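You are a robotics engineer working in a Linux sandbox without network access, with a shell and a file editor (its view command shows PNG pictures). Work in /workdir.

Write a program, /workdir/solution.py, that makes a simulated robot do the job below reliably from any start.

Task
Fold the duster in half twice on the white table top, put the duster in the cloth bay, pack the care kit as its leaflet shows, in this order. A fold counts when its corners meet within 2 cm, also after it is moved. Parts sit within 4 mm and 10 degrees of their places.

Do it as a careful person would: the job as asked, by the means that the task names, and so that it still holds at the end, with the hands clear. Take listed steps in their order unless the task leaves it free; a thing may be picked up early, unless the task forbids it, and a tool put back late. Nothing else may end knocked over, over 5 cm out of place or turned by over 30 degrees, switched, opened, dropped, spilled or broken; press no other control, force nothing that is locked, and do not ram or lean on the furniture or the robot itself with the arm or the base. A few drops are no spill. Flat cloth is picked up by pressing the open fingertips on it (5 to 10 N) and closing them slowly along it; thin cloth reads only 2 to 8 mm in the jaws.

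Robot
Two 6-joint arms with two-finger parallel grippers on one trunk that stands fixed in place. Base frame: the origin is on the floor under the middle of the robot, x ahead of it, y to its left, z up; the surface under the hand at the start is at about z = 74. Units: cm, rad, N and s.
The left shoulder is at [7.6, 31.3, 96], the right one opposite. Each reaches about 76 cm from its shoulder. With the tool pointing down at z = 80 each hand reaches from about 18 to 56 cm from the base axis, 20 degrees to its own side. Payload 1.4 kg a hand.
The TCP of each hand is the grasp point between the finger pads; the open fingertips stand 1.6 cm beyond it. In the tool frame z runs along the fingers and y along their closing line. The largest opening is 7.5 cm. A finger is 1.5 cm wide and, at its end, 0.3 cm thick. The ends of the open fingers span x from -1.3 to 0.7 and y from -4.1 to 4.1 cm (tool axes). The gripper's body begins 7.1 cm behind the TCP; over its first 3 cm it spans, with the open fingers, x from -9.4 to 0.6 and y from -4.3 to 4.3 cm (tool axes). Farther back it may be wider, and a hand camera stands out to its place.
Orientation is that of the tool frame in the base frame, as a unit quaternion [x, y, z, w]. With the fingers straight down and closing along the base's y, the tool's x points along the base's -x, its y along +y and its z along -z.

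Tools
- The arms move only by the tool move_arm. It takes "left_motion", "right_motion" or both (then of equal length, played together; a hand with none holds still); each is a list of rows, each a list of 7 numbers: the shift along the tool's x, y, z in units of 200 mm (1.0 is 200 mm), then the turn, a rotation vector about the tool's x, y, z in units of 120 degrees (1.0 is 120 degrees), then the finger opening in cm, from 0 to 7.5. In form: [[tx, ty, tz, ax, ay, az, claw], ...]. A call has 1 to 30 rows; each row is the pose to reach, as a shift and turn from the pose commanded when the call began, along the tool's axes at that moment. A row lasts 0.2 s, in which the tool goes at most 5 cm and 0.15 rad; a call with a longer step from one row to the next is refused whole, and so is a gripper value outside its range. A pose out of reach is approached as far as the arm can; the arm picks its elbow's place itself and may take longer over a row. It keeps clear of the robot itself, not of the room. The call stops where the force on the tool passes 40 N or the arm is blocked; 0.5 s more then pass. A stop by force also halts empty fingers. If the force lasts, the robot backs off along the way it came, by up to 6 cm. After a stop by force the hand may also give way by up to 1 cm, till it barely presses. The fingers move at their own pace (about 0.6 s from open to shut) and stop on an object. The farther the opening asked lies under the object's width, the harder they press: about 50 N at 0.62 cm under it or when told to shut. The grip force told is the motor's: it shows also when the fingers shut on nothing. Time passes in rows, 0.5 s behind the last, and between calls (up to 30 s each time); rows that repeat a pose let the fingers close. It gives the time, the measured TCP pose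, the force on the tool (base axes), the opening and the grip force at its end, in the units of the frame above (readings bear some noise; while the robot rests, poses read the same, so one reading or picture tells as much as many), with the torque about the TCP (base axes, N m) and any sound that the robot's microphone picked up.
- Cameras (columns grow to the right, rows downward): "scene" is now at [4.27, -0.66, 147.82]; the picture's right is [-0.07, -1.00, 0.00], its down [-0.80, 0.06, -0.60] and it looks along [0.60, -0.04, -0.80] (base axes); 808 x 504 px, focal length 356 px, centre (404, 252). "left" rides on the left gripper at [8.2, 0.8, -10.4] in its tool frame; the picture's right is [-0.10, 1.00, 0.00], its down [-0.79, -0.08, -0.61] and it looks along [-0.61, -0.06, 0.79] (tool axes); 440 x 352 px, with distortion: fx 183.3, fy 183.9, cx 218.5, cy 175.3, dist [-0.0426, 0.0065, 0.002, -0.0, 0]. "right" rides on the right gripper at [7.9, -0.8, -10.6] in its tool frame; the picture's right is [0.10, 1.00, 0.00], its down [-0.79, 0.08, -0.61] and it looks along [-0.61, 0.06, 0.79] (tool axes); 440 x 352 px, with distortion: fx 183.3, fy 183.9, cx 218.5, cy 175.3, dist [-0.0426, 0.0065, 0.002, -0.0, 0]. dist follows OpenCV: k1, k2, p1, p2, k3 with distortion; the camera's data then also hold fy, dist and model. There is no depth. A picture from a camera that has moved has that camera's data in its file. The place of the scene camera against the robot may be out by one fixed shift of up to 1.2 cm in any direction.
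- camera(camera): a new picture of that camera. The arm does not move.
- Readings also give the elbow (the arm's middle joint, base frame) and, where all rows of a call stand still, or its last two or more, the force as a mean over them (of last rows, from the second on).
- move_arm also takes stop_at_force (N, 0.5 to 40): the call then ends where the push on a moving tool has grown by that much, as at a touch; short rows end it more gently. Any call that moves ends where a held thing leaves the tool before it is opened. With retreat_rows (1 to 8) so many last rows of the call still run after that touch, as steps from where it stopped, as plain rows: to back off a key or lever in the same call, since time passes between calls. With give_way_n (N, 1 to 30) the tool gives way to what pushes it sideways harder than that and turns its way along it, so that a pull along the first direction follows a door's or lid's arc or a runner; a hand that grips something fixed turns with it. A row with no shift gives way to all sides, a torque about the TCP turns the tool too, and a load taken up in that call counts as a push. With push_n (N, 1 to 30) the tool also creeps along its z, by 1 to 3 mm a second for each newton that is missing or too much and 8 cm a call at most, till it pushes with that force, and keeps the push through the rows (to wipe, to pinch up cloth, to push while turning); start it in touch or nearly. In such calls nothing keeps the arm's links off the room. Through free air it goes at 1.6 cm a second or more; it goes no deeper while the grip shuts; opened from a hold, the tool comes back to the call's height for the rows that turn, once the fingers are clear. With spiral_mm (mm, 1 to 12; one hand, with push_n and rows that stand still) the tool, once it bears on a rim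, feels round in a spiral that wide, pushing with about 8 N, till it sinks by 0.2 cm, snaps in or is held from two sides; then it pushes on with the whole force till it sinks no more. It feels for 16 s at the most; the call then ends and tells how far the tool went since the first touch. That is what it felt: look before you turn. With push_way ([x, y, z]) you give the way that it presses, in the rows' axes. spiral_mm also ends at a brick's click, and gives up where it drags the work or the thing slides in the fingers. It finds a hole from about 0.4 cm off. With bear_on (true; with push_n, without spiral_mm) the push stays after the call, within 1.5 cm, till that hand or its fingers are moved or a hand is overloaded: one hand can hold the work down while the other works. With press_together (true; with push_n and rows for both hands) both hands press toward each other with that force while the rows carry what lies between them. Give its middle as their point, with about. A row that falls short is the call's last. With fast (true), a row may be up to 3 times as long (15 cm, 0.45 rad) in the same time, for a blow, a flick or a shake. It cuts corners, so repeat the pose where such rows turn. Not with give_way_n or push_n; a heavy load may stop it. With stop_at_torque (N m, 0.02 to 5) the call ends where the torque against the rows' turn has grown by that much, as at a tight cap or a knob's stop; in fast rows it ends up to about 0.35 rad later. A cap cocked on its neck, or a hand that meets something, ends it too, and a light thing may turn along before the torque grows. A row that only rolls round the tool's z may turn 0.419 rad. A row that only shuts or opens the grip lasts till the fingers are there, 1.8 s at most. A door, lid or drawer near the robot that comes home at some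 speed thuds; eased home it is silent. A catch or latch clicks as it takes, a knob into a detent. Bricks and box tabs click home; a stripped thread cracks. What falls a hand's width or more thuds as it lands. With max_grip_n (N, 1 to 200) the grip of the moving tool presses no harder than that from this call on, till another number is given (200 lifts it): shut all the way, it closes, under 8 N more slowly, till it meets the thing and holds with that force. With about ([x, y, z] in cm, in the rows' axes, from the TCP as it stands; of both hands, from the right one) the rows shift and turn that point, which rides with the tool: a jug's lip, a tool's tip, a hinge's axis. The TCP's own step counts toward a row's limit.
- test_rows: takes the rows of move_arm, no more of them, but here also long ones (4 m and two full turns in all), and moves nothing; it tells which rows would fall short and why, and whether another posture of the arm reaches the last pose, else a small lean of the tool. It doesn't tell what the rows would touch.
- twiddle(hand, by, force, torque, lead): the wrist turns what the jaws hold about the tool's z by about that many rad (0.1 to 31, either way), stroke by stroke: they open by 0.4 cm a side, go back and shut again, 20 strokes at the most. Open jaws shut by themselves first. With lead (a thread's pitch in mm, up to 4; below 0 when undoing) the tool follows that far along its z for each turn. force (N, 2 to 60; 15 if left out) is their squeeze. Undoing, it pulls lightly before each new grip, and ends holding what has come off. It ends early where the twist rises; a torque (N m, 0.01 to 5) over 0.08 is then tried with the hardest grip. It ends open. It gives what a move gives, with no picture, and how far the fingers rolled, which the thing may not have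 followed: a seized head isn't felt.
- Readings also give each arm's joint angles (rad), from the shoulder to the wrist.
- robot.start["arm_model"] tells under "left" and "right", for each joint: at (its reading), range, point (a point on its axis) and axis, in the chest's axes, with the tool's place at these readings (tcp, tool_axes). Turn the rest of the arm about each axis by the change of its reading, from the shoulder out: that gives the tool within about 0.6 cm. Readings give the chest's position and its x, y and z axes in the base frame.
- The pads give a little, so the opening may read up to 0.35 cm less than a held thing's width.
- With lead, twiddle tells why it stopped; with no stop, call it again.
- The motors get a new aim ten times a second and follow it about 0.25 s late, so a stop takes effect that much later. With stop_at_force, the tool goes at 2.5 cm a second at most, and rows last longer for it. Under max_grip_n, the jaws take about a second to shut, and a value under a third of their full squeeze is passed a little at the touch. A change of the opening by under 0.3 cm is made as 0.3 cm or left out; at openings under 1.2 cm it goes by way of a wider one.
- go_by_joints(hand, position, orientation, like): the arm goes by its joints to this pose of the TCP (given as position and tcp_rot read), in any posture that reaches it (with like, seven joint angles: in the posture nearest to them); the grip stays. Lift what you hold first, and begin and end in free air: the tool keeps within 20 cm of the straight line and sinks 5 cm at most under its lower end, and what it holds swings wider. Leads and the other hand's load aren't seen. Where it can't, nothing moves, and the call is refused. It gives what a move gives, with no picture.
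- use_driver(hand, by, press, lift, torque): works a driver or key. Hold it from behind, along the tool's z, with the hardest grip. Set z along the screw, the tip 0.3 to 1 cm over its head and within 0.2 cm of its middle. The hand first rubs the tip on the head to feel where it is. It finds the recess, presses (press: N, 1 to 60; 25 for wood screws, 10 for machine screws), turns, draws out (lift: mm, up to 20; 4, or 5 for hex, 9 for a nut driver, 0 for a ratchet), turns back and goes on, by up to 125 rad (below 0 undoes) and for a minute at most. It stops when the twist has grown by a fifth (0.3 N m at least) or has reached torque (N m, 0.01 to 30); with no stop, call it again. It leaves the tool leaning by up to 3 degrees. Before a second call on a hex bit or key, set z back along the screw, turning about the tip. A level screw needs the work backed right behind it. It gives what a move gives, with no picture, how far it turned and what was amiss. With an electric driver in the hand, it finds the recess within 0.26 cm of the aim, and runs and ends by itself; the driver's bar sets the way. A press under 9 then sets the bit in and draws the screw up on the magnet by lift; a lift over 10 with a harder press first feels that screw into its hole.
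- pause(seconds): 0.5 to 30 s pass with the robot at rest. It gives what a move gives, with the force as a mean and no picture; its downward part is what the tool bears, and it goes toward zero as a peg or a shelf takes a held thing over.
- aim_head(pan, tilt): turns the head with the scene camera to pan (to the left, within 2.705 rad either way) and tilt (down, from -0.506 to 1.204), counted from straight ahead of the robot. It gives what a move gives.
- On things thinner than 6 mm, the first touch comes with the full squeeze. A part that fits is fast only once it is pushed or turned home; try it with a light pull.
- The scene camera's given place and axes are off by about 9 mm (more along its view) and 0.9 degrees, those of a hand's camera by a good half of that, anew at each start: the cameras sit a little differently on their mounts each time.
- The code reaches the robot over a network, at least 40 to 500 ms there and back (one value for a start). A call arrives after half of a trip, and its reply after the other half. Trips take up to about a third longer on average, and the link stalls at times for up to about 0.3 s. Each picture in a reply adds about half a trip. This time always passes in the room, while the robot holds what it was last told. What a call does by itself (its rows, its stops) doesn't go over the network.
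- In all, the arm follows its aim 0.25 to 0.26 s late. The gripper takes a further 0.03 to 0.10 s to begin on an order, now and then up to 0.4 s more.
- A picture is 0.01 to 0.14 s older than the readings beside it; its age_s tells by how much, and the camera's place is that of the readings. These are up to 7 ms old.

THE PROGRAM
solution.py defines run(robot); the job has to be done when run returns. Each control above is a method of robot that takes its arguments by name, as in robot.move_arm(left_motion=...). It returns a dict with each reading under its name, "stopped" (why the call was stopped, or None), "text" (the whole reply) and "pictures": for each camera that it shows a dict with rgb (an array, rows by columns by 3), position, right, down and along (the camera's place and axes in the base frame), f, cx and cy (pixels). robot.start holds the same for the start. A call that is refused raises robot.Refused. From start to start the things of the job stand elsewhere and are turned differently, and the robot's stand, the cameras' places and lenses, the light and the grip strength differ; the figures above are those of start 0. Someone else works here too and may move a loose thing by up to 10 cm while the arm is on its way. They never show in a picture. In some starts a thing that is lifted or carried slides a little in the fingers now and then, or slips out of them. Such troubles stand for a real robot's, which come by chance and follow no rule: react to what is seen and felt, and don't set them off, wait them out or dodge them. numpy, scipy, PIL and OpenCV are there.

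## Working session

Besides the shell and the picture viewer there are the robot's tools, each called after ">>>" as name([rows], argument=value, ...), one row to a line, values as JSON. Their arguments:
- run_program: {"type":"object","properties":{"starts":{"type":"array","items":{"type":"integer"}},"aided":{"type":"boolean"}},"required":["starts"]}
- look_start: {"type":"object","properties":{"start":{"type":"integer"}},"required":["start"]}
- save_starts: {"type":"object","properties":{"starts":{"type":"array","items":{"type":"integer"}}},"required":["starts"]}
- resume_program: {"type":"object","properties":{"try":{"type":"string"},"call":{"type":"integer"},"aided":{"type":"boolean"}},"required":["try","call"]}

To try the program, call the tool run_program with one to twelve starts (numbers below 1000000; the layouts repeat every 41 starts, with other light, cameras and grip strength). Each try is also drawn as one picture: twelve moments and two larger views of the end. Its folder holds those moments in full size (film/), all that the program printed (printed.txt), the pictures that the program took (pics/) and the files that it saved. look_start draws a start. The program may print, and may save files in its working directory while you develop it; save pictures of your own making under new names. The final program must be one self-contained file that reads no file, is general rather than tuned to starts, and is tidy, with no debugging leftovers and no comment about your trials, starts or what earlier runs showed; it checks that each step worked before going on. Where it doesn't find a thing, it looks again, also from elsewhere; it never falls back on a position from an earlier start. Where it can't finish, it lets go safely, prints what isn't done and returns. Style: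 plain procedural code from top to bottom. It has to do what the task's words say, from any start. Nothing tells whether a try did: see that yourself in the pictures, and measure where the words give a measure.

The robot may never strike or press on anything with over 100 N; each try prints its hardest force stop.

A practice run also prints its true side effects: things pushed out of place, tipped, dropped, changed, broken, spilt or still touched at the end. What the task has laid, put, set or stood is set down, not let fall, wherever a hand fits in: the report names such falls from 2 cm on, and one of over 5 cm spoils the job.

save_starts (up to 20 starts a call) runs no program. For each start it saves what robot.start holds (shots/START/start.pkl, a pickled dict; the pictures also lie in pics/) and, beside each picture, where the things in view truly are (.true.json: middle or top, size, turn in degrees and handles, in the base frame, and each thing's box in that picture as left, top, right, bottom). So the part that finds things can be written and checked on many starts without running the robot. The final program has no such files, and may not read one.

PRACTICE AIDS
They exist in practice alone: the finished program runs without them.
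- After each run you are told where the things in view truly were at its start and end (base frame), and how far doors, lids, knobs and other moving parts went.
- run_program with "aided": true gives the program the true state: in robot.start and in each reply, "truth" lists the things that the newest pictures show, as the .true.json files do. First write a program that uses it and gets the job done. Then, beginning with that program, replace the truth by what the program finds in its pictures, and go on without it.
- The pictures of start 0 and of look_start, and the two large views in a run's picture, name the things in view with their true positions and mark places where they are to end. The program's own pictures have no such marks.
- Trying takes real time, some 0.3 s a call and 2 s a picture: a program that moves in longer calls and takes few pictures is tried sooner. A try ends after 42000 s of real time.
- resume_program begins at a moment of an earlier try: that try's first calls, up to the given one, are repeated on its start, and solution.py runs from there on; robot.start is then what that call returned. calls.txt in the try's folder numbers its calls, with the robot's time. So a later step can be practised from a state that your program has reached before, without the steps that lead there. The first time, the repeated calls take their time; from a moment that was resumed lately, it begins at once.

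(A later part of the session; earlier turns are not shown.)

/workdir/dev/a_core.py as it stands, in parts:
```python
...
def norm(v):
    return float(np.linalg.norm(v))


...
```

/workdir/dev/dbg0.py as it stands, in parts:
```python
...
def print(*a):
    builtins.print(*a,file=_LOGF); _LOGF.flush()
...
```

View /tmp/m.png

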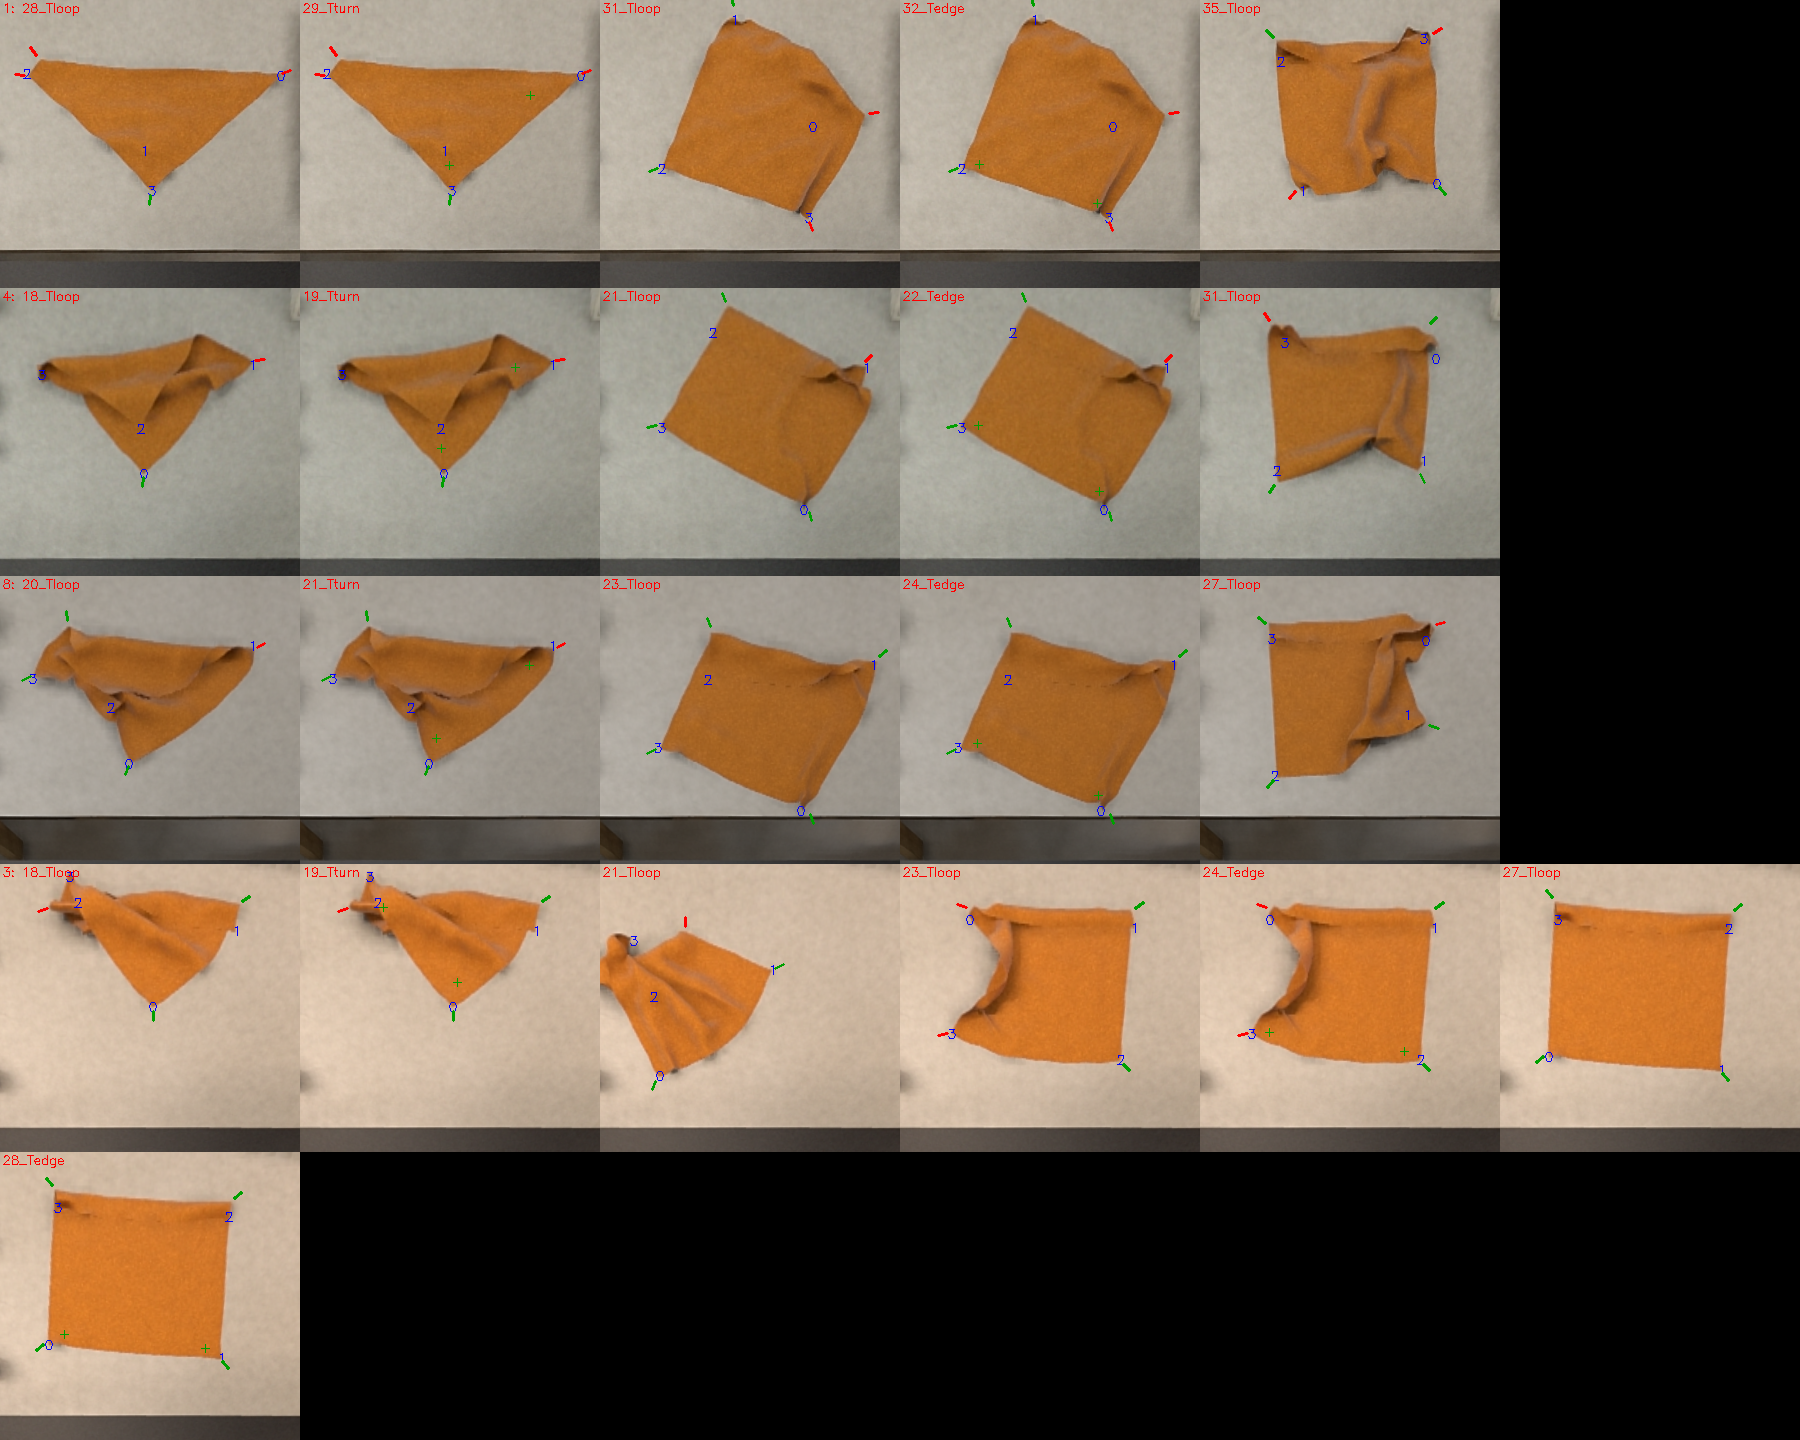

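```bash
cd /workdir/runs; python3 - <<'E'
import glob,re,ast,numpy as np
np.set_printoptions(precision=1,suppress=True)
for d in sorted(glob.glob('124_*')):
    L=open(d+'/log.txt').read().split('\n')
    z=[l for l in L if ' zone [' in l][0]; zone=np.array(list(map(float,re.search(r'\[(.*?)\]',z)[1].split())))
    for i,l in enumerate(L):
        if re.search(r'top \d+ tail',l):
            j=max(k for k in range(i) if ' pinch ' in L[k]); hand=L[j].split()[2]; s=1 if hand=='left' else -1
            C=np.array(ast.literal_eval(re.search(r'\((\[\[.*?\]\])',l)[1])); tip=zone+[12,18*s]
            nx=[x for x in L[i+1:i+30] if ' pinch ' in x or 'taut' in x][:2]
            o=''
            for x in nx:
                if 'taut' in x:
                    m=re.search(r'\((\[\[.*?\]\])',x); o+=' taut '+x.split()[3]+' z '+str(np.array(ast.literal_eval(m[1]))[:,2]-74 if m else '')
                else: o+=' | 2nd gap '+x.split('gap')[1]
            print(d.split('start')[1],l.split()[2],hand,'gap',L[j].split('gap')[1].replace('array',''),'D',np.linalg.norm(C[:,:2]-tip,axis=1),o.replace('array',''))
E
```

```text
1 13 left gap  1.2 40.1 (3, ([-0.1,  3.1])) D [22.9 19.3 12.5  2.9]  | 2nd gap  0.23 8.3 (0, ([-1.5, -3.4])) | 2nd gap  0.2 50.0 (2, ([-0.3,  2.1]))
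1 16 right gap  0.23 8.3 (0, ([-1.5, -3.4])) D [ 3.1 16.3 34.5 16.7]  | 2nd gap  0.2 50.0 (2, ([-0.3,  2.1])) taut 39.0 z [5.1 1.4 1.9 0.9]
1 24 left gap  0.25 6.7 (3, ([ 2.5, -1.5])) D [26.3  5.   6.7 13.6]  | 2nd gap  0.2 50.0 (0, ([-1.8, -2.3])) taut 31.3 z [1.4 0.5 4.  0.1]
1 27 left gap  0.2 50.2 (2, ([0.7, 4.1])) D [33.  16.1  4.6 23. ]  | 2nd gap  0.2 49.4 (0, ([-1.3, -2.2])) taut 37.5 z [1.1 0.1 1.7 0.1]
1 37 right gap  0.23 10.7 (0, ([-2.5, -2.6])) D [ 4.5 21.7 13.8 19.7]  | 2nd gap  0.25 36.3 (3, ([-7.4, -5.3])) taut 27.1 z [2.4 0.1 0.1 1. ]
1 40 right gap  0.33 7.4 (0, ([ 0.7, -4.5])) D [ 3.6 16.3 20.7 17.2]  | 2nd gap  0.17 42.5 (2, ([ 1.5, -3.5])) taut 28.6 z [1.5 0.1 0.1 0.1]
14 11 left gap  0.3 16.9 (3, ([-1.5,  3.2])) D [25. 21. 11.  8.]  | 2nd gap  0.18 55.8 (1, ([2.1, 2.1])) taut 26.1 z [1.  0.3 0.1 0.2]
14 56 right gap  0.18 55.9 (1, ([1.5, 3.2])) D [ 1.4  6.3  4.  22.9]  | 2nd gap  0.85 20.0 (3, ([-1.6,  2.5])) taut 20.6 z [1.4 0.2 2.  1.9]
14 59 right gap  0.26 12.5 (0, ([ 0.3, -0.3])) D [ 1.   3.7  4.6 21.5]  | 2nd gap  0.22 8.1 (3, ([-0.9,  2.4])) taut 19.6 z [3.4 0.7 4.8 1.4]
14 62 left gap  0.81 53.4 (3, ([-0.6,  4. ])) D [17.6 23.8 20.8  2.5]  | 2nd gap  0.22 55.9 (1, ([-2.2,  1.8])) taut 28.9 z [0.1 0.1 2.2 4.1]
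14 65 right gap  0.22 56.2 (0, ([ 2.5, -0.5])) D [ 0.7 13.5 19.4 23.2]  | 2nd gap  0.15 55.9 (3, ([0.1, 2.1])) taut 23.2 z [2.5 0.2 0.1 0.2]
15 14 left gap  0.2 59.1 (3, ([1.2, 3.4])) D [24.3 23.7 13.2  8.7]  | 2nd gap  0.18 59.0 (0, ([-0.1, -2. ])) taut 26.9 z [1.  0.1 0.1 0.4]
15 17 left gap  0.22 21.6 (3, ([-2.6,  1.7])) D [25.1 25.7  6.   3.7]  | 2nd gap  0.83 57.3 (1, ([ 0.1, -2.8])) taut 29.6 z [0.1 0.3 2.9 2.7]
15 72 right gap  0.2 59.1 (1, ([-2. , -2.4])) D [ 4.3 17.2 31.6 18.4]  | 2nd gap  0.22 49.0 (2, ([-1.3,  2.8])) taut 37.7 z [2.  0.  0.9 0.1]
18 10 left gap  0.23 52.2 (3, ([0.7, 4.2])) D [14.1 23.8 11.1  0.4]  | 2nd gap  0.26 23.7 (1, ([ 0.3, -1. ])) taut 28.1 z [0.1 0.1 0.7 0. ]
18 13 left gap  0.2 52.3 (0, ([-3.5, -0.9])) D [ 4.2 18.1  1.8 20.4]  | 2nd gap  0.18 52.7 (3, ([ 0.6, -1.1])) taut 23.7 z [4.7 0.1 0.1 1.3]
18 16 right gap  0.33 10.9 (1, ([-1.5, -1.3])) D [20.   2.5 21.8 19.1]  | 2nd gap  0.2 51.7 (0, ([-4.3,  1.8])) | 2nd gap  0.21 8.6 (0, ([-0.6, -2.2]))
18 19 left gap  0.2 51.7 (0, ([-4.3,  1.8])) D [24.6 20.2  8.8  6.8]  | 2nd gap  0.21 8.6 (0, ([-0.6, -2.2])) taut 30.1 z [0.4 0.7 0.1 0. ]
18 22 left gap  0.2 51.8 (2, ([-1.9,  2. ])) D [33.  20.8  3.2 17.6]  | 2nd gap  0.2 36.4 (0, ([-0.9, -2.5])) taut 38.2 z [0.4 0.3 3.  0. ]
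19 16 left gap  0.25 52.5 (3, ([-5. ,  2.3])) D [22.7 26.1  9.   5.1]  | 2nd gap  0.17 51.8 (1, ([ 1.7, -2.2])) taut 29.2 z [0.1 0.4 0.3 0.1]
19 55 right gap  0.17 52.6 (0, ([-4.3,  1. ])) D [ 3.  24.5 22.1 13.4]  | 2nd gap  0.38 51.5 (2, ([ 1.1, -1.1])) taut 22.2 z [5.6 0.8 1.8 0.1]
19 58 left gap  0.4 51.9 (2, ([ 1.1, -0.4])) D [21.5  1.7  0.9 23.2]  | 2nd gap  0.21 51.2 (0, ([ 0.8, -0.4])) taut 21.0 z [0.9 4.2 2.5 0.1]
19 61 right gap  0.57 5.2 (0, ([ 1.6, -3. ])) D [ 2.6 18.6 17.9  1. ]  | 2nd gap  0.19 51.9 (2, ([-3. , -0.4])) taut 23.3 z [0.6 0.7 0.1 0.1]
2 11 left gap  0.43 5.8 (3, ([-0.9,  2.6])) D [13.3 23.1  4.6  4.3]  | 2nd gap  0.2 38.6 (1, ([-2.6, -1. ])) taut 28.5 z [0.1 0.2 0.1 0.1]
2 14 left gap  0.31 18.1 (2, ([2.4, 3.1])) D [ 3.2 17.6 20.3 18.6]  | 2nd gap  0.76 46.9 (3, ([-0.3,  1.7])) taut 25.8 z [3.8 4.3 0.1 1.6]
2 17 right gap  0.18 54.6 (3, ([-2.8, -0.9])) D [21.7 24.  11.6  2.8]  | 2nd gap  0.28 50.3 (1, ([-2.1, -4. ])) taut 33.1 z [0.1 0.1 0.4 1.9]
3 12 left gap  0.18 51.5 (3, ([0.2, 2.8])) D [25.  24.4  7.8  7.9]  | 2nd gap  0.26 41.9 (1, ([ 1.5, -0.2])) taut 28.2 z [0.1 0.1 0.1 0.1]
3 15 left gap  0.22 24.2 (2, ([-0. , -0.6])) D [19.2 22.7  0.8  3.6]  | 2nd gap  0.22 39.2 (1, ([-6.5,  3.3])) taut 27.3 z [0.1 0.1 4.2 3.9]
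3 73 right gap  0.22 17.9 (2, ([-1.8,  0.2])) D [32.  20.6  2.9 23.1]  | 2nd gap  0.22 41.0 (0, ([-1.4,  1.5])) taut 37.4 z [0.3 1.  1.9 2.5]
4 17 left gap  0.28 16.3 (3, ([-2. ,  2.1])) D [15.9 25.2 13.6  3. ]  | 2nd gap  0.2 43.3 (1, ([ 1.6, -2.1])) taut 32.8 z [0.1 0.4 0.1 1.2]
5 12 left gap  0.32 53.8 (3, ([-2.4,  3.1])) D [22.2 27.5 12.6  3.5]  | 2nd gap  0.14 53.9 (1, ([ 0.5, -2.5])) taut 32.0 z [0.1 0.6 0.4 2.2]
5 20 left gap  0.21 53.8 (2, ([-3.3,  1. ])) D [20.6 20.6  3.5 16. ]  | 2nd gap  0.27 53.8 (0, ([-5. ,  3.8])) taut 29.7 z [0.1 0.1 3.6 0.1]
6 13 left gap  0.23 37.7 (3, ([-3.3,  1.1])) D [19.5 24.2  7.5  1.9]  | 2nd gap  0.22 57.3 (1, ([-0.2, -0.3])) taut 27.7 z [0.1 0.1 0.1 0.1]
6 33 right gap  0.16 57.1 (1, ([1.4, 2.6])) D [16.3 23.2 16.2  3.7]  | 2nd gap  0.23 41.0 (1, ([ 1.5, -3.2])) taut 33.2 z [1.3 0.1 0.1 3.4]
6 38 right gap  0.22 13.5 (3, ([-2.7, -1.9])) D [24.2 26.8 23.1  2.8]  | 2nd gap  0.0 43.4 (1, ([3.9, 0.6])) | 2nd gap  0.0 43.8 (1, ([3.4, 0.5]))
6 41 right gap  0.23 56.9 (3, ([  1.1, -10.9])) D [ 8.3 20.5 11.4  9.1]  | 2nd gap  0.18 22.8 (1, ([0., 2.])) taut 26.0 z [0.1 0.5 0.2 3.8]
8 19 left gap  0.33 9.0 (3, ([-1.7,  3.5])) D [15.8 24.7 10.5  3.2]  | 2nd gap  1.25 56.4 (1, ([ 0.3, -2.5])) taut 31.4 z [0.1 0.1 0.1 2.9]
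9 19 right gap  0.38 15.8 (0, ([-1.8,  0.7])) D [ 6.4  1.6  5.  15.8]  | 2nd gap  0.18 50.9 (3, ([-0.6,  3. ])) | 2nd gap  0.2 51.2 (1, ([-2. ,  0.3]))
9 22 left gap  0.18 50.9 (3, ([-0.6,  3. ])) D [22.8 22.9 17.1  3.2]  | 2nd gap  0.2 51.2 (1, ([-2. ,  0.3])) taut 32.5 z [2.1 0.1 0.4 4.2]
```

```bash
cd /workdir/runs; for d in 11[4-9]_* 12[0-3]_*; do echo $d; grep -E "START|GOT|DOWN|RELEASED|SWEPT|END" $d/log.txt | cut -c1-170; done; grep -E "GOT|ARC|DOWN|RELEASED" 125_start19/log.txt 124_start14/log.txt| cut -c1-190; cat ../dev/n11.py
```

```text
114_start7
 503.1 GOT [[14.4, 14.4, 0.7], [14.8, 14.4, 0.8], [-14.0, 14.2, 0.3], [-13.9, 14.4, 0.4]] R [[-11.5, 1.9, 1.6]] 0.17
 514.6 DOWN [[14.4, 14.4, 0.6], [14.9, 14.4, 0.7], [5.0, 12.0, 4.2], [5.8, 11.3, 3.9]] R [[12.9, 2.2, 1.6]] 0.17
115_start7
 507.7 GOT [[14.4, 14.4, 0.7], [14.9, 14.4, 0.8], [-14.1, 14.2, 0.5], [-13.9, 14.4, 0.5]] R [[-12.4, 4.3, 1.9]] 0.17
 519.5 DOWN [[14.4, 14.4, 0.6], [15.0, 14.5, 0.8], [10.6, 12.1, 0.3], [10.0, 12.0, 0.3]] R [[13.0, 3.0, 1.4]] 0.17
116_start7
 507.7 GOT [[14.4, 14.4, 0.7], [14.8, 14.4, 0.8], [-14.1, 14.0, 0.3], [-13.9, 14.4, 0.4]] R [[-12.4, 3.5, 2.0]] 0.17
 518.5 DOWN [[14.3, 14.5, 0.6], [14.8, 14.6, 0.7], [10.5, 12.8, 0.3], [8.7, 10.8, 0.2]] R [[12.9, 2.5, 1.6]] 0.17
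117_start7
 504.1 GOT [[14.4, 14.4, 0.7], [14.9, 14.4, 0.8], [-14.4, 14.9, 0.5], [-14.1, 14.4, 1.0]] R [[-12.5, 3.5, 1.6]] 0.17
 515.9 DOWN [[14.4, 14.4, 0.6], [14.9, 14.5, 0.7], [3.5, 10.7, 2.4], [5.7, 8.8, 3.9]] R [[12.9, 2.7, 1.6]] 0.17
118_start7
 509.5 START [[13.0, 14.9, 0.7], [13.4, 14.9, 0.8], [-14.2, 15.0, 0.2], [-14.2, 14.8, 0.3]] R [[-4.6, -43.6, 23.3]] 0.0
 542.7 GOT [[12.4, 14.9, 0.7], [12.8, 14.9, 0.8], [-15.3, 13.6, 2.3], [-11.2, 14.1, 7.3]] R [[-11.3, 0.9, 5.7]] 0.17
 558.4 DOWN [[3.5, 18.7, 0.6], [3.3, 18.8, 0.6], [-6.7, -1.7, 0.5], [1.6, 17.3, 3.0]] R [[8.9, 4.8, 4.3]] 1.98
 558.4 RELEASED (-0.2 0.3 0.6) (-16.5 -16.3 0.3) (-1.4 -1.6 1.1) max 23.3
 566.3 END (-0.2 0.3 0.6) (-16.5 -16.3 0.3) (-1.4 -1.6 1.1) max 23.3
119_start7
 509.5 START [[13.0, 14.9, 0.7], [13.4, 14.9, 0.8], [-14.2, 15.0, 0.2], [-14.2, 14.8, 0.3]] R [[-4.6, -43.6, 23.3]] 0.0
 540.0 GOT [[13.1, 14.3, 0.7], [13.5, 14.2, 0.8], [-15.2, 12.5, 1.0], [-9.9, 13.4, 7.5]] R [[-9.9, 3.8, 5.9]] 0.2
 555.4 DOWN [[1.1, 14.4, 0.4], [1.4, 14.6, 0.3], [-6.0, 11.2, 0.4], [1.6, 13.6, 2.7]] R [[7.6, 5.6, 5.1]] 1.98
 555.4 RELEASED (0.3 0.1 0.5) (-8.1 -1.0 0.4) (0.8 -0.5 0.4) max 8.9
 563.5 END (0.3 0.1 0.5) (-8.1 -1.0 0.4) (0.8 -0.5 0.4) max 8.9
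120_start7
 509.3 GOT [[14.4, 14.4, 0.7], [14.8, 14.4, 0.8], [-14.4, 14.1, 0.3], [-14.0, 14.4, 0.4]] R [[-12.0, 2.0, 1.6]] 0.17
 516.6 DOWN [[14.4, 14.4, 0.7], [14.9, 14.5, 0.7], [4.6, 11.7, 2.3], [5.7, 10.9, 2.9]] R [[13.3, 2.4, 1.9]] 0.17
121_start7
 509.3 GOT [[14.4, 14.4, 0.7], [14.8, 14.4, 0.8], [-14.4, 14.1, 0.3], [-14.0, 14.4, 0.4]] R [[-12.0, 2.0, 1.6]] 0.17
 517.0 DOWN [[14.4, 14.4, 0.7], [14.9, 14.4, 0.7], [4.8, 11.8, 2.5], [6.0, 10.8, 3.2]] R [[13.4, 2.4, 1.7]] 0.17
122_start7
 504.3 GOT [[14.4, 14.4, 0.7], [14.8, 14.5, 0.8], [-14.0, 14.4, 0.3], [-14.0, 14.4, 0.4]] R [[-11.8, 2.0, 1.7]] 0.17
 511.5 DOWN [[14.4, 14.5, 0.5], [14.9, 14.6, 0.5], [13.8, 13.6, 1.6], [12.3, 13.2, 1.9]] R [[13.4, 1.9, 1.6]] 0.17
123_start7
 503.3 GOT [[14.4, 14.4, 0.7], [14.8, 14.4, 0.8], [-14.0, 14.5, 0.3], [-14.0, 14.4, 0.4]] R [[-11.7, 2.1, 1.4]] 0.17
 510.9 DOWN [[14.4, 14.5, 0.5], [14.9, 14.5, 0.6], [14.3, 13.2, 0.5], [14.4, 13.8, 0.5]] R [[13.5, 2.0, 1.4]] 0.17
125_start19/log.txt: 693.3 GOT [[14.1, 13.6, 0.1], [14.0, 13.7, 0.2], [-14.3, 13.9, 0.2], [-15.6, 14.6, 0.1]] L [[-13.7, 1.4, 1.2]] 0.15 max 29.7
125_start19/log.txt: 698.2 ARC [[14.1, 13.6, 0.1], [14.0, 13.7, 0.2], [2.8, 9.4, 0.2], [4.4, 14.1, 0.3]] L [[7.3, 1.9, 3.8]] 0.15 max 12.1
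125_start19/log.txt: 701.3 DOWN [[14.2, 13.8, 0.1], [14.2, 13.8, 0.2], [6.9, 9.0, 0.2], [8.6, 14.1, 0.2]] L [[13.0, 1.3, 0.7]] 0.13 max 8.8
125_start19/log.txt: 704.4 RELEASED [[14.6, 13.9, 0.1], [14.6, 13.9, 0.2], [7.6, 8.4, 0.2], [9.1, 13.7, 0.2]] L [[14.2, 0.6, 5.4]] 5.0 max 8.9
124_start14/log.txt: 467.5 GOT [[13.8, 14.3, 0.1], [13.8, 13.1, 2.4], [-14.9, 13.1, 0.8], [-14.7, 13.0, 0.1]] L [[-13.4, 1.3, 1.3]] 0.18 max 28.7
124_start14/log.txt: 472.5 ARC [[13.8, 14.3, 0.1], [13.7, 13.2, 2.4], [8.5, 13.8, 0.8], [5.3, 13.1, 0.4]] L [[7.1, 1.9, 4.4]] 0.18 max 8.6
124_start14/log.txt: 475.7 DOWN [[14.0, 14.4, 0.1], [13.9, 13.5, 2.2], [10.3, 14.3, 1.3], [7.7, 12.6, 0.4]] L [[13.5, 1.6, 1.1]] 0.18 max 6.5
124_start14/log.txt: 478.9 RELEASED [[14.1, 14.5, 0.1], [14.0, 13.7, 2.1], [10.4, 14.3, 1.2], [7.7, 12.6, 0.4]] L [[14.6, 1.0, 6.1]] 4.96 max 6.7
124_start14/log.txt: 530.6 GOT (-0.4 -0.2 1.6) (0.8 -3.8 0.9) (-0.2 -6.8 0.4) max 6.8

def sweep(hand, a, b, R, opening, height):
    S['grip'][hand] = opening
    go_over(hand, holding(hand, a, 5.0, R))
    travel({hand: [holding(hand, a, height + 0.3, R)] * 3}, 1.5)
    lag = np.clip(S['aim'][hand][0][2] - S['pose'][hand][0][2], -1, 1)
    for k in (1, 2, 3):
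        travel({hand: [holding(hand, a + (b - a) * k / 3, height + lag, R)]}, 1.0)
        watch('right', 's%d' % k); state('S%d' % k); print('   skim', uvz(tip_of(hand)), S['last'][hand + '_ft_force'])
    travel({hand: [raised(S['aim'][hand], 4.0)]}, 2.0)

def run(robot):
    global DEPTH
    v = variant() % 4; print('variant', v)
    resume(robot, '082_start7', 'half34'); S['share'] = 0
    outline = see_cloth('loop'); note_duster(outline)
    middle, angle, length, width = rectangle_of(outline)
    U = heading(angle); V = left_of(U); O = middle - V * width / 2
    S['frame'] = (O, U); set_layers(U); print(O, U)
    K = {'tip': O - U * length / 2, 'inward': unit(U + V)}
    inset, high, tilts, DEPTH, who = [(2.0, 7, (0, 0, 0, 0.1, 0.3), 2.4, 'right'), (2.0, 7, (0, 0, 0, 0.1, 0.3), 2.4, 'left'),
                                      (1.6, 6, (0, 0, 0, 0.1, 0.3), 2.4, 'right'), (1.6, 6, (0, 0, 0, 0.1, 0.3), 2.4, 'left')][v]
    hold = corner_hold('right', K, -1, 0.15, inset, False)
    hold = take_up({'right': hold}, DEPTH + OUTSIDE, layers=2)['right']
    watch('right', 'got')
    U = unit(truly(0) - truly(3)); V = left_of(U); O = truly(0) - 14.4 * U - 14.4 * V; S['frame'] = (O, U); state('GOT')
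    def pose(u, v_, z, trail, yaw=0.0):
        return holding('right', O + U * u + V * v_, z, rot([0, 0, yaw]) @ rot(at(V * trail, 0)) @ tool(angle_of(V), 0.15))
    carry_cloth({'right': [pose(u, inset, z, t) for (u, z), t in zip([(-9, 0.75 * high), (-3, high), (3, high), (8, 0.75 * high), (12, 2.6)], tilts)]}, 1.2)
    watch('right', 'a4'); state('A4')
    O = truly(0) - 14.4 * U - 14.4 * V; S['frame'] = (O, U)
    carry_cloth({'right': [pose(13.8, inset, 1.1, 0.55 if who == 'right' else 0.8)] * 2}, 1.2)
    watch('right', 'down'); state('DOWN')
    if who == 'left':
        sweep('left', O - 2 * U + 9.5 * V, O + 11.5 * U + 13 * V, tool(angle_of(U) + 0.3, 0.6), 0.0, 1.3)
        travel({'left': [holding('left', O + 10 * V, 9, tool(angle_of(U) + 0.3, 0.6))]}); park('left')
    slip_off(U, 'right')
    if who == 'right':
        watch('right', 'released'); state('REL')
        sweep('right', O - 1.5 * U + 8 * V, O + 15 * U + 8 * V, tool(angle_of(-U), -0.2), OPEN, 1.3)
    end_view('side')
    withdraw(); top('end')
```

```bash
cd /workdir/dev; for r in 073 077 079 081 082; do echo == $r; grep -hE "SCOOP|RELEASED|IRONED left .*max|IRONED right .*max|PACKET|FOLDED" ../runs/${r}_*/log.txt | cut -c1-150; done; grep -n "def second_fold" -A62 e_cloth_v9.py | head -130
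```

```text
== 073
 502.0 RELEASED (0.9 0.7 0.1) (0.7 0.6 1.6) (-0.4 -0.6 0.8) max 2.0
 538.4 PACKET (1.0 0.5 0.2) (1.1 0.6 0.8) (-0.3 -0.1 1.0) max 1.6
 483.8 RELEASED (1.3 0.8 0.4) (2.1 -1.8 0.4) (2.5 -4.1 0.7) max 5.1
== 077
 510.0 RELEASED (-0.1 0.2 0.1) (0.4 -1.1 0.6) (-0.9 -1.8 1.4) max 2.5
 544.7 PACKET (-0.0 0.2 0.1) (0.6 -1.0 0.6) (-0.8 -1.8 1.5) max 2.6
1154.1 RELEASED (-0.1 -0.7 0.1) (-5.8 -7.6 1.8) (0.2 3.9 2.0) max 13.0
 553.4 RELEASED (0.0 0.6 0.1) (-0.7 -0.1 1.0) (-2.7 -2.3 1.7) max 4.3
 581.6 PACKET (0.6 0.1 0.1) (-0.3 0.6 1.0) (-1.7 2.0 1.9) max 3.5
 561.4 RELEASED (-1.0 0.8 0.1) (1.6 -1.8 0.5) (-9.2 -9.6 0.3) max 13.3
 410.5 RELEASED (-0.8 0.4 0.2) (-2.4 -8.3 0.2) (0.7 -0.1 0.4) max 8.8
== 079
 417.3 FOLDED (-2.5 -1.7 0.4) (-4.1 -0.7 1.3)
== 081
 461.1 FOLDED (-1.5 -1.9 1.5) (-0.5 -0.7 0.7)
 574.5 SCOOP 0.17 0.21 10.10836391981502 ([[28.9, 1.9, 74.1], [57.5, 1.4, 74.3], [57.6, 1.5, 74.6], [32.2, -0.1, 77.8]], 0.47, 78.5)
 589.3 RELEASED (0.8 0.1 0.7) (-4.7 -3.8 2.7) (-9.6 -10.5 1.2) max 14.9
 602.5 IRONED left (0.7 -0.1 0.6) (-12.1 -5.5 2.2) (-18.4 -6.1 0.1) max 20.0 moved (1, array([ 2.8, -2. ]))
== 082
 453.6 FOLDED (-0.2 -0.0 1.0) (-0.1 -0.1 0.1)
 547.7 SCOOP 0.3 0.33 9.556095902471363 ([[35.4, 4.5, 81.0], [56.7, -2.3, 74.1], [56.7, -2.0, 74.2], [35.1, 4.0, 81.7]], 0.41, 81.7)
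 565.4 RELEASED (-0.1 0.2 0.1) (-0.4 -0.8 0.2) (-3.5 -1.0 2.0) max 4.1
 581.4 IRONED left (-0.0 0.2 0.1) (0.0 -0.2 0.3) (-1.8 1.1 0.2) max 2.2 moved (1, array([0.7, 0.1]))
 583.5 IRONED right (-0.0 0.2 0.1) (0.0 -0.2 0.3) (-1.8 1.1 0.2) max 2.2 moved (1, array([0.7, 0.1]))
 605.9 PACKET (0.0 0.2 0.1) (-0.0 -0.2 0.3) (-1.6 1.3 0.2) max 2.2
 609.1 FOLDED (-5.4 0.7 2.7) (-4.9 1.8 0.3)
 468.4 FOLDED (-0.4 0.1 1.2) (-0.3 -0.0 0.9)
 392.5 FOLDED (1.0 -0.6 0.1) (-0.7 0.3 0.4)
 471.3 SCOOP 0.15 0.25 10.92420192397955 ([[54.4, -1.1, 74.1], [55.1, -3.5, 74.1], [27.5, 2.6, 75.5], [33.3, 4.2, 79.4]], 0.42, 81.9)
 486.5 RELEASED (1.2 -3.5 0.1) (-7.6 -7.2 0.4) (0.3 -4.0 2.1) max 10.5
 500.5 IRONED left (-0.1 -3.6 0.1) (-9.5 -4.4 0.3) (-0.6 -4.0 1.8) max 10.5 moved (2, array([-0.7,  1.4]))
 502.1 IRONED right (-0.1 -3.6 0.1) (-9.5 -4.4 0.3) (-0.6 -4.0 1.8) max 10.5 moved (2, array([-0.7,  1.4]))
 509.2 FOLDED (-1.1 -1.6 0.8) (-1.5 -3.5 0.0)
 571.5 FOLDED (-0.6 -1.0 1.8) (0.6 -0.3 0.9)
 650.9 SCOOP 0.21 0.22 missed ([[58.1, -2.8, 74.6], [58.1, -5.3, 74.1], [30.5, 3.5, 74.1], [36.1, 2.5, 81.0]], 0.44, 81.6)
 698.8 SCOOP 0.27 0.28 7.0429376513593756 ([[55.6, -0.6, 74.6], [55.8, -3.0, 74.1], [34.4, 2.8, 79.1], [34.6, 2.9, 82.2]], 0.4, 82.2)
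 713.6 RELEASED (-0.7 2.3 0.5) (-1.1 0.1 0.3) (-3.4 -0.1 3.7) max 5.0
 727.6 IRONED left (-0.7 2.3 0.4) (-1.0 0.5 0.2) (-2.7 1.8 2.2) max 3.8 moved (2, array([4.8, 6.4]))
 729.1 IRONED right (-0.7 2.3 0.4) (-1.0 0.5 0.2) (-2.7 1.8 2.2) max 3.8 moved (2, array([4.8, 6.4]))
 748.7 PACKET (-0.5 2.4 0.4) (-0.9 0.5 0.2) (-2.6 1.9 2.2) max 3.8
 694.5 FOLDED (-0.4 -1.0 0.7) (-0.4 0.1 1.9)
 792.4 SCOOP 0.24 0.16 10.149049769653002 ([[56.3, -1.4, 74.6], [57.1, -3.5, 74.1], [34.3, 4.2, 80.8], [34.1, 3.4, 81.2]], 0.42, 81.9)
 809.2 RELEASED (-2.1 1.2 0.1) (-0.9 -1.4 1.4) (-2.0 -1.0 0.6) max 3.1
 818.3 IRONED left (-2.1 1.1 0.1) (-0.9 -1.5 1.3) (-2.0 -1.0 0.7) max 3.1 moved (0, array([-1.4, -0.5]))
 820.2 IRONED right (-2.1 1.1 0.1) (-0.9 -1.5 1.3) (-2.0 -1.0 0.7) max 3.1 moved (0, array([-1.4, -0.5]))
 840.2 PACKET (-1.6 1.8 0.1) (-1.4 -1.1 1.3) (-2.2 -0.2 0.7) max 3.1
 410.9 FOLDED (0.0 -0.1 0.5) (-0.4 0.2 0.6)
 458.4 FOLDED (-0.4 0.4 0.2) (-0.2 -0.3 0.0)
 538.8 SCOOP 0.17 0.23 10.30306808438415 ([[34.1, 3.9, 80.5], [55.6, -2.4, 74.9], [55.2, -2.3, 74.8], [33.4, 1.8, 81.9]], 0.41, 81.9)
 553.8 RELEASED (0.5 0.1 0.6) (-0.0 -2.0 0.9) (2.3 -2.1 0.1) max 3.1
 568.0 IRONED left (0.5 -0.1 0.6) (-0.9 -1.7 0.8) (1.3 -2.3 0.1) max 2.6 moved (0, array([6.1, 4.1]))
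 569.6 IRONED right (0.5 -0.1 0.6) (-0.9 -1.7 0.8) (1.3 -2.3 0.1) max 2.6 moved (0, array([6.1, 4.1]))
 589.4 PACKET (0.5 -0.1 0.6) (-0.8 -1.7 0.8) (1.4 -2.2 0.1) max 2.6
704:def second_fold(outline):
705-    """Folds the strip into a square: scoops up its near end, draws the strip into reach, and lays that end on the far
706-    one by the hands' cameras."""
707-    middle, angle, length, width = rectangle_of(outline)
708-    holds = edge_holds(end_corners(middle - heading(angle) * length / 2, -heading(angle), width), SAFE_INSET, False)
709-    if not all(holds.values()):
710-        raise LostHold
711-    holds = take_up(holds, layers=2)
712-    span, here = norm(between_hands()) + TAUT / 2, (tip_of("left") + tip_of("right"))[:2] / 2
713-    carry_cloth(facing(here, heading(angle), span, [(-3.5, 6)]), 2.0)
714-    if any([left_behind(hand, hold["corner"]) for hand, hold in holds.items()]):
715-        print("SCOOP", gap("left"), gap("right"), "missed", tr())  # DEV
716-        carry_cloth({hand: [raised(hold["pose"], up) for up in (2.5, 0.7)] for hand, hold in holds.items()}, 1.5)
717-        let_go(*SIDE, wide=5.0)
718-        raise LostHold
719-    print("SCOOP", gap("left"), gap("right"), norm(between_hands()), tr())  # DEV
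720-    end = np.array([max(43.0, S["table"][0] - 18), S["zone"][1]])
721-    carry_cloth(facing(here, heading(angle), span, [(-4, 13)]), 2.0)
722-    carry_cloth(facing(end, heading(0), span, [(7, 21)] + FOLDING), 1.5)
723-    far = far_corners(end, width, CLOTH_Z + 0.2)
724-    print("far", far, layers(heading(0)))  # DEV
725-    if not all(far.values()):
726-        raise LostHold
727-    ahead = -left_of(unit(far["left"]["tip"] - far["right"]["tip"]))
728-    end = far["left"]["tip"] - left_of(ahead) * (width / 2 + 0.4)
729-    lay_on(end, ahead, span, 1.3)
730-    S["folds"], S["open corner"] = 2, angle_of(ahead) + math.pi / 4
731-    samples2(end, ahead, width)  # DEV
732-    tip, outward = far["left"]["tip"], heading(S["open corner"])
733-    iron({"left": (tip, outward, -6, 4.5), "right": (tip, -outward, 17, 17)})
734-
735-
736-# ---------------------------------------------------------------- putting the duster in the bay
737-
738-def diagonal_of(outline):
739-    """The middle of the folded duster, and the way from there to its open corner."""
740-    middle, angle, length, width = rectangle_of(outline)
741-    S["open corner"] += wrap(angle + math.pi / 4 - S["open corner"], math.pi / 2)
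742-    out = heading(S["open corner"])
743-    return middle, out * (width + length) / math.sqrt(8)
744-
745-
746-def stow(outline):
747-    """Scoops up the corner where both creases meet, which holds all layers alike, and tows the duster into the bay."""
748-    middle, diagonal = diagonal_of(outline)
749-    inward, depth = unit(diagonal), 5.0
750-    hold = hold_at("right", middle - diagonal + inward * (depth - OUTSIDE) / 2,
751-                   angle_of(inward) - math.pi / 2 + np.array([0, 0.2, -0.2, 0.4]), 0.1,
752-                   {"tip": middle - diagonal, "inward": inward}, inward)
753-    if hold is None:
754-        raise LostHold
755-    pose = take_up({"right": hold}, depth + OUTSIDE, 8, 4)["right"]["pose"]
756-    watch("right", "got"); print("GOT", layers(heading(S["open corner"] - math.pi / 4)))  # DEV
757-    here, bay = tip_of("right")[:2], placed(np.array([BAY_X, 0, 0]), S["caddy"])[:2]
758-    way = heading(angle_of(S["caddy"][1][:, 0]) - 0.87)
759-    swing = wrap(angle_of(way) - angle_of(-diagonal))
760-    approach = np.maximum(bay - 25 * way, [28, -math.inf])
761-    stations = [(here - 2 * unit(diagonal), 3, 0), (0.6 * here + 0.4 * approach, 3, 0.6), (approach, 3.5, 1)]
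762-    stations += [(bay + way * gone, height, 1) for gone, height in ((-19, 6), (-14, 7), (-9, 6.5), (-1.5, 5.2))]
763-    carry_cloth({"right": [holding("right", spot, height, rot([0, 0, swing * share]) @ pose[1])
764-                           for spot, height, share in stations]}, 1.5)
765-    watch("right", "wall"); print("WALL", layers(heading(angle_of(-way) - math.pi / 4)))  # DEV
766-    carry_cloth({"right": [holding("right", bay + way * gone, height, rot([0, 0, swing]) @ pose[1])
```

```bash
cd /workdir/dev; grep -n "def pinch(" -A32 e_cloth_v10.py; cat mock.py; sed -n 228,260p d_parts.py; sed -n 44,56p d_parts.py; cat c_see.py | sed -n 105,147p
```

```text
302:def pinch(holds, opening, force):
303-    """Pinches up the cloth as planned and lifts it a little."""
304-    poses = {hand: hold["pose"] for hand, hold in holds.items()}
305-    if not play(rows_through([{hand: (*raised(pose, up), opening) for hand, pose in poses.items()} for up in (3.0, 1.2, 0.8)], 3.0)):
306-        raise LostHold
307-    behind = {hand: np.clip(S["aim"][hand][0] - S["pose"][hand][0], -0.8, 0.8) for hand in poses}
308-    play([{hand: (p + behind[hand] * [1, 1, 0.5] + UP * 0.5, R, opening) for hand, (p, R) in poses.items()}] * 2)
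309-    bear_evenly(poses, opening, force)
310-    shut = S.get("shut", {"left": 0, "right": 0})
311-    down = {hand: tip_of(hand) - placed(TIP, pose) for hand, pose in poses.items()}  # DEV
312-    for _ in range(3):
313-        opening = min(opening, max(map(gap, poses)))
314-        openings = [opening] + list(np.arange(opening - 0.4, 0.5, -0.4))
315-        rows = [closing(hand, holds[hand]["inward"], openings + [shut[hand]] * 2) for hand in poses]
316-        if press([dict(zip(poses, frame)) for frame in zip(*rows)], force):
317-            break
318-    S["grip"].update({hand: shut[hand] for hand in poses})
319-    print("   shut", [(gap(hand), S["last"][hand + "_gripper_force"]) for hand in poses])  # DEV
320-    got = {hand: tip_of(hand) - placed(TIP, pose) for hand, pose in poses.items()}  # DEV
321-    play(rows_through([{hand: (*raised(S["aim"][hand], 4.0), shut[hand]) for hand in poses}] * 2, 2.0))
322-    resync(*poses)
323-    for hand in poses: print("   pinch", hand, placed(TIP, poses[hand])[:2], "down", down[hand], "got", got[hand], "gap", gap(hand), S["last"][hand + "_gripper_force"], near_corner(tip_of(hand)[:2]))  # DEV
324-
325-
326-def aimed(hand, hold, layers):
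327-    """The same plan after a look with the hand's camera; None if the duster is no longer there, or its corner is
328-    not found where several layers are to be taken."""
329-    view, corner, spot = look(hand), hold["corner"], hold["spot"]
330-    z = CLOTH_Z + 0.1 * (layers - 1) + level_at(spot)
331-    seen = corner and corner_in(view, corner, 2.5, z)
332-    if seen is None:
333-        pixels = project(view, np.column_stack([grid(spot - 3.5, spot + 3.5, 0.5), np.full(225, z)]))
334-        covered = sample(np.float32(cloth_mask(view, True)), pixels, 0).sum()
"""Ideal arms without cloth, to run code paths offline. usage: from mock import *; M=load(run,tag)"""
import os,pickle,glob,importlib.util,numpy as np,math,sys
from scipy.spatial.transform import Rotation
def load(run,tag):
    os.makedirs('/tmp/mock',exist_ok=True); os.chdir('/tmp/mock')
    spec=importlib.util.spec_from_file_location('sol','/workdir/solution.py'); M=importlib.util.module_from_spec(spec); spec.loader.exec_module(M)
    import builtins; M.print=builtins.print
    S=M.S; S.update(pickle.load(open(f'/workdir/runs/{run}/state_{tag}.pkl','rb')))
    class Robot:
        class Refused(Exception): pass
        def __init__(s): s.pose=dict(S['sent']); s.gap={h:7.5 for h in M.SIDE}; s.t=0; s.low=9
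        def reply(s,text=''):
            r={'time':s.t,'stopped':None,'text':text}
            for h,(p,R) in s.pose.items():
                r.update({h+'_position':p,h+'_tcp_rot':Rotation.from_matrix(R).as_quat(),h+'_finger_gap':max(s.gap[h],0.2),h+'_ft_force':[0,0,7.],h+'_wrist_torque':[0,0,0.],h+'_gripper_force':0})
            return r
        def move_arm(s,**k):
            for h in M.SIDE:
                rows=k.get(h+'_motion')
                if not rows: continue
                assert len(rows)<=30
                p0=s.pose[h]; last=p0
                for i,r in enumerate(rows):
                    p=M.chain(p0,(np.array(r[:3])*20,M.rot(np.array(r[3:6])*math.radians(120))))
                    assert M.norm(p[0]-last[0])<=5 and M.norm(M.rotvec(last[1].T@p[1]))<=0.15,(h,i,M.norm(p[0]-last[0]),M.norm(M.rotvec(last[1].T@p[1])))
                    q=M.joints_for(h,*p); m=np.minimum(q-M.LOW,M.HIGH-q)
                    if m.min()<0: print('LIMIT',h,p[0].round(1),m.round(2),[f.name for f in __import__('traceback').extract_stack()][-6:-2])
                    last=p
                s.pose[h]=last; s.gap[h]=rows[-1][6]; n=len(rows)
            s.t+=0.2*n+0.8
            return s.reply()
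        def test_rows(s,**k): return s.reply()
        def pause(s,seconds): return s.reply()
    S['robot']=Robot(); M.note(S['robot'].reply())
    V={h:pickle.load(open(glob.glob(f'/workdir/runs/081_start19/v*_one{h}.pkl')[0],'rb'))['view'] for h in M.SIDE}
    def picture(name):
        if name=='scene': return dict(V['left'],name='scene')
        return dict(V[name],pose=M.chain(S['pose'][name],S['fix'][name]['mount']),tool=S['pose'][name],gap=M.gap(name))
    M.picture=picture
    M.corner_in=lambda view,corner,reach,z=0:dict(corner,blunt=False)
    return M
def outline_of(M,middle,angle,length,width):
    c=np.array([[1,1],[-1,1],[-1,-1],[1,-1],[1,1]])*[length/2,width/2]@M.rot([0,0,angle])[:2,:2].T+middle
    return np.vstack([np.linspace(a,b,round(M.norm(b-a)/0.25),endpoint=False) for a,b in zip(c,c[1:])])


# ---------------------------------------------------------------- moving a part

def way_over(hand, goal, load=None):
    """The hand's way to goal: empty over the top of everything, with a load (its points) as low as is safe."""
    points, things = hand_points(S["grip"][hand]), obstacles()
    points = points if load is None else np.vstack([points, load])
    ends = (S["aim"][hand], goal)
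    for level in np.arange(TABLE_Z + (13 if load is None else 2.5), TABLE_Z + 15, 1.5):
        way = [raised(pose, max(0.0, level - placed(points, pose)[:, 2].min())) for pose in ends]
        way[1:1] = [(at([30, pose[0][1]], pose[0][2]), pose[1]) for pose in way
                    if pose[0][0] < 29 and abs(pose[0][1]) < 48 and norm(goal[0][:2] - ends[0][0][:2]) > 6]
        frames = frames_along({hand: way}, 2.0)[len(frames_along({hand: way[:1]}, 2.0)):]
        if all(clearance(placed(points, frame[hand][:2]), things) > 1.4 for frame in frames):
            break
    return [raised(ends[0], 1.0), with_room(hand, way[0]), *way[1:-1], with_room(hand, way[-1]), goal]


def go_over(hand, goal, load=None):
    return travel({hand: way_over(hand, goal, load)})


def settle(hand, goal, step=2.0):
    """Moves to goal and takes up once what the soft joints leave between the command and the pose."""
    whole = straight(hand, *goal, step=step)
    behind = goal[0] - S["pose"][hand][0]
    if whole and 0.12 < norm(behind) < 1.0:
        whole = straight(hand, goal[0] + behind, goal[1])
    return whole


def closer_look(name, view, pose, radius):
    return min(float(distances(points, thing).min()) for thing in things.values())


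def hand_points(opening):
    """Points on the fingers, the gripper's body and its camera, in tool axes."""
    body = [[-4.4 + 5 * math.cos(a), 5 * math.sin(a), z] for a in np.arange(10) * math.pi / 5
            for z in (-7.1, -10.0, -14.0, -18.0)]
    rail = [[x, y, -7.1] for x in (0.6, -2.0, -4.5, -7.0) for y in np.linspace(-7, 7, 7)]
    camera = [[8.6 + x, y, -11.4 + z] for x in (-1.7, 1.7) for y in (-2.2, 0, 2.2) for z in (-1.7, 1.7)]
    return np.vstack([finger_points(opening, 1), finger_points(opening, -1), body, rail, camera, [[4.0, 0, -11.0]]])


def placed(points, pose):
TABLE = shape_of((*2 * TABLE_HALF, 0), False, level_edges(0, 0, *TABLE_HALF, 0, 2.0, (0, 1, 3)),
                 [([x, y, 0], UP, "white") for x in (-15, 10, 31) for y in (-56, 25, 56)])


def finger_points(opening, side):
    return np.array([[x, side * (opening / 2 + y), z] for z, back, thick in FINGER
                     for x in np.linspace(0.7, back, 4) for y in (0, thick)])


# ---------------------------------------------------------------- seeing things

def studied(cam):
    """Adds to a picture what the searches need: what the robot itself hides, its colours and its edges."""
    rgb = cam["rgb"]
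    pixels = np.dstack(np.meshgrid(np.arange(1.5, rgb.shape[1], 4), np.arange(1.5, rgb.shape[0], 4)))
    on_plate = np.zeros(pixels.shape[:2], bool)
    for level in PLATE[2] + np.array([0.2, -4.0, -8.0]):
        x, y, _ = np.moveaxis(on_plane(cam, pixels, level), -1, 0)
        on_plate |= (x < PLATE[0] + 1.2) & (np.abs(y) < PLATE[1]) & (cam["pose"][0][2] > level)
    hidden = cv2.resize(np.uint8(on_plate), rgb.shape[1::-1])
    if cam["name"] in SIDE:
        mounted = dict(cam, pose=S["fix"][cam["name"]]["mount"])
        below = int(project(mounted, [0.7, 0, -5.5])[1])
        hidden[below:] |= S["own gripper"][cam["name"]][below:]
        for side in (1, -1):
            cv2.fillPoly(hidden, [cv2.convexHull(np.int32(project(mounted, finger_points(cam["gap"], side)) + 0.5))], 1)
        hidden = cv2.dilate(hidden, np.ones((7, 7), np.uint8))
    table = np.stack(np.meshgrid(np.arange(20.0, 75, 1.5), np.arange(-65.0, 45, 1.5), TABLE_Z), -1).reshape(-1, 3)
    seen = sample(rgb * (1 - hidden[..., None]), project(cam, table), 0).astype(float)
    seen = seen[(seen.min(1) > 0.68 * seen.max(1)) & (seen.min(1) > 0.6 * np.percentile(seen.min(1), 99))]
    logs = np.log((rgb + 6.0) / ((np.median(seen, 0) if len(seen) > 8 else np.full(3, 165.0)) + 6)).astype(np.float32)
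    root = np.sqrt(rgb.astype(np.float32) + 4)
    soft = cv2.GaussianBlur(root, (0, 0), 0.9)
    across, down = cv2.Sobel(soft, -1, 1, 0, scale=1 / 8), cv2.Sobel(soft, -1, 0, 1, scale=1 / 8)
    return dict(cam, free=1 - hidden, root=root, likeness={},
                tones=np.dstack([logs[..., 0] - logs[..., 1], logs[..., 1] - logs[..., 2], logs.mean(2)]),
                slopes=np.dstack([(across ** 2).sum(2), (across * down).sum(2), (down ** 2).sum(2)]))


def look(name):
    return studied(picture(name))
```

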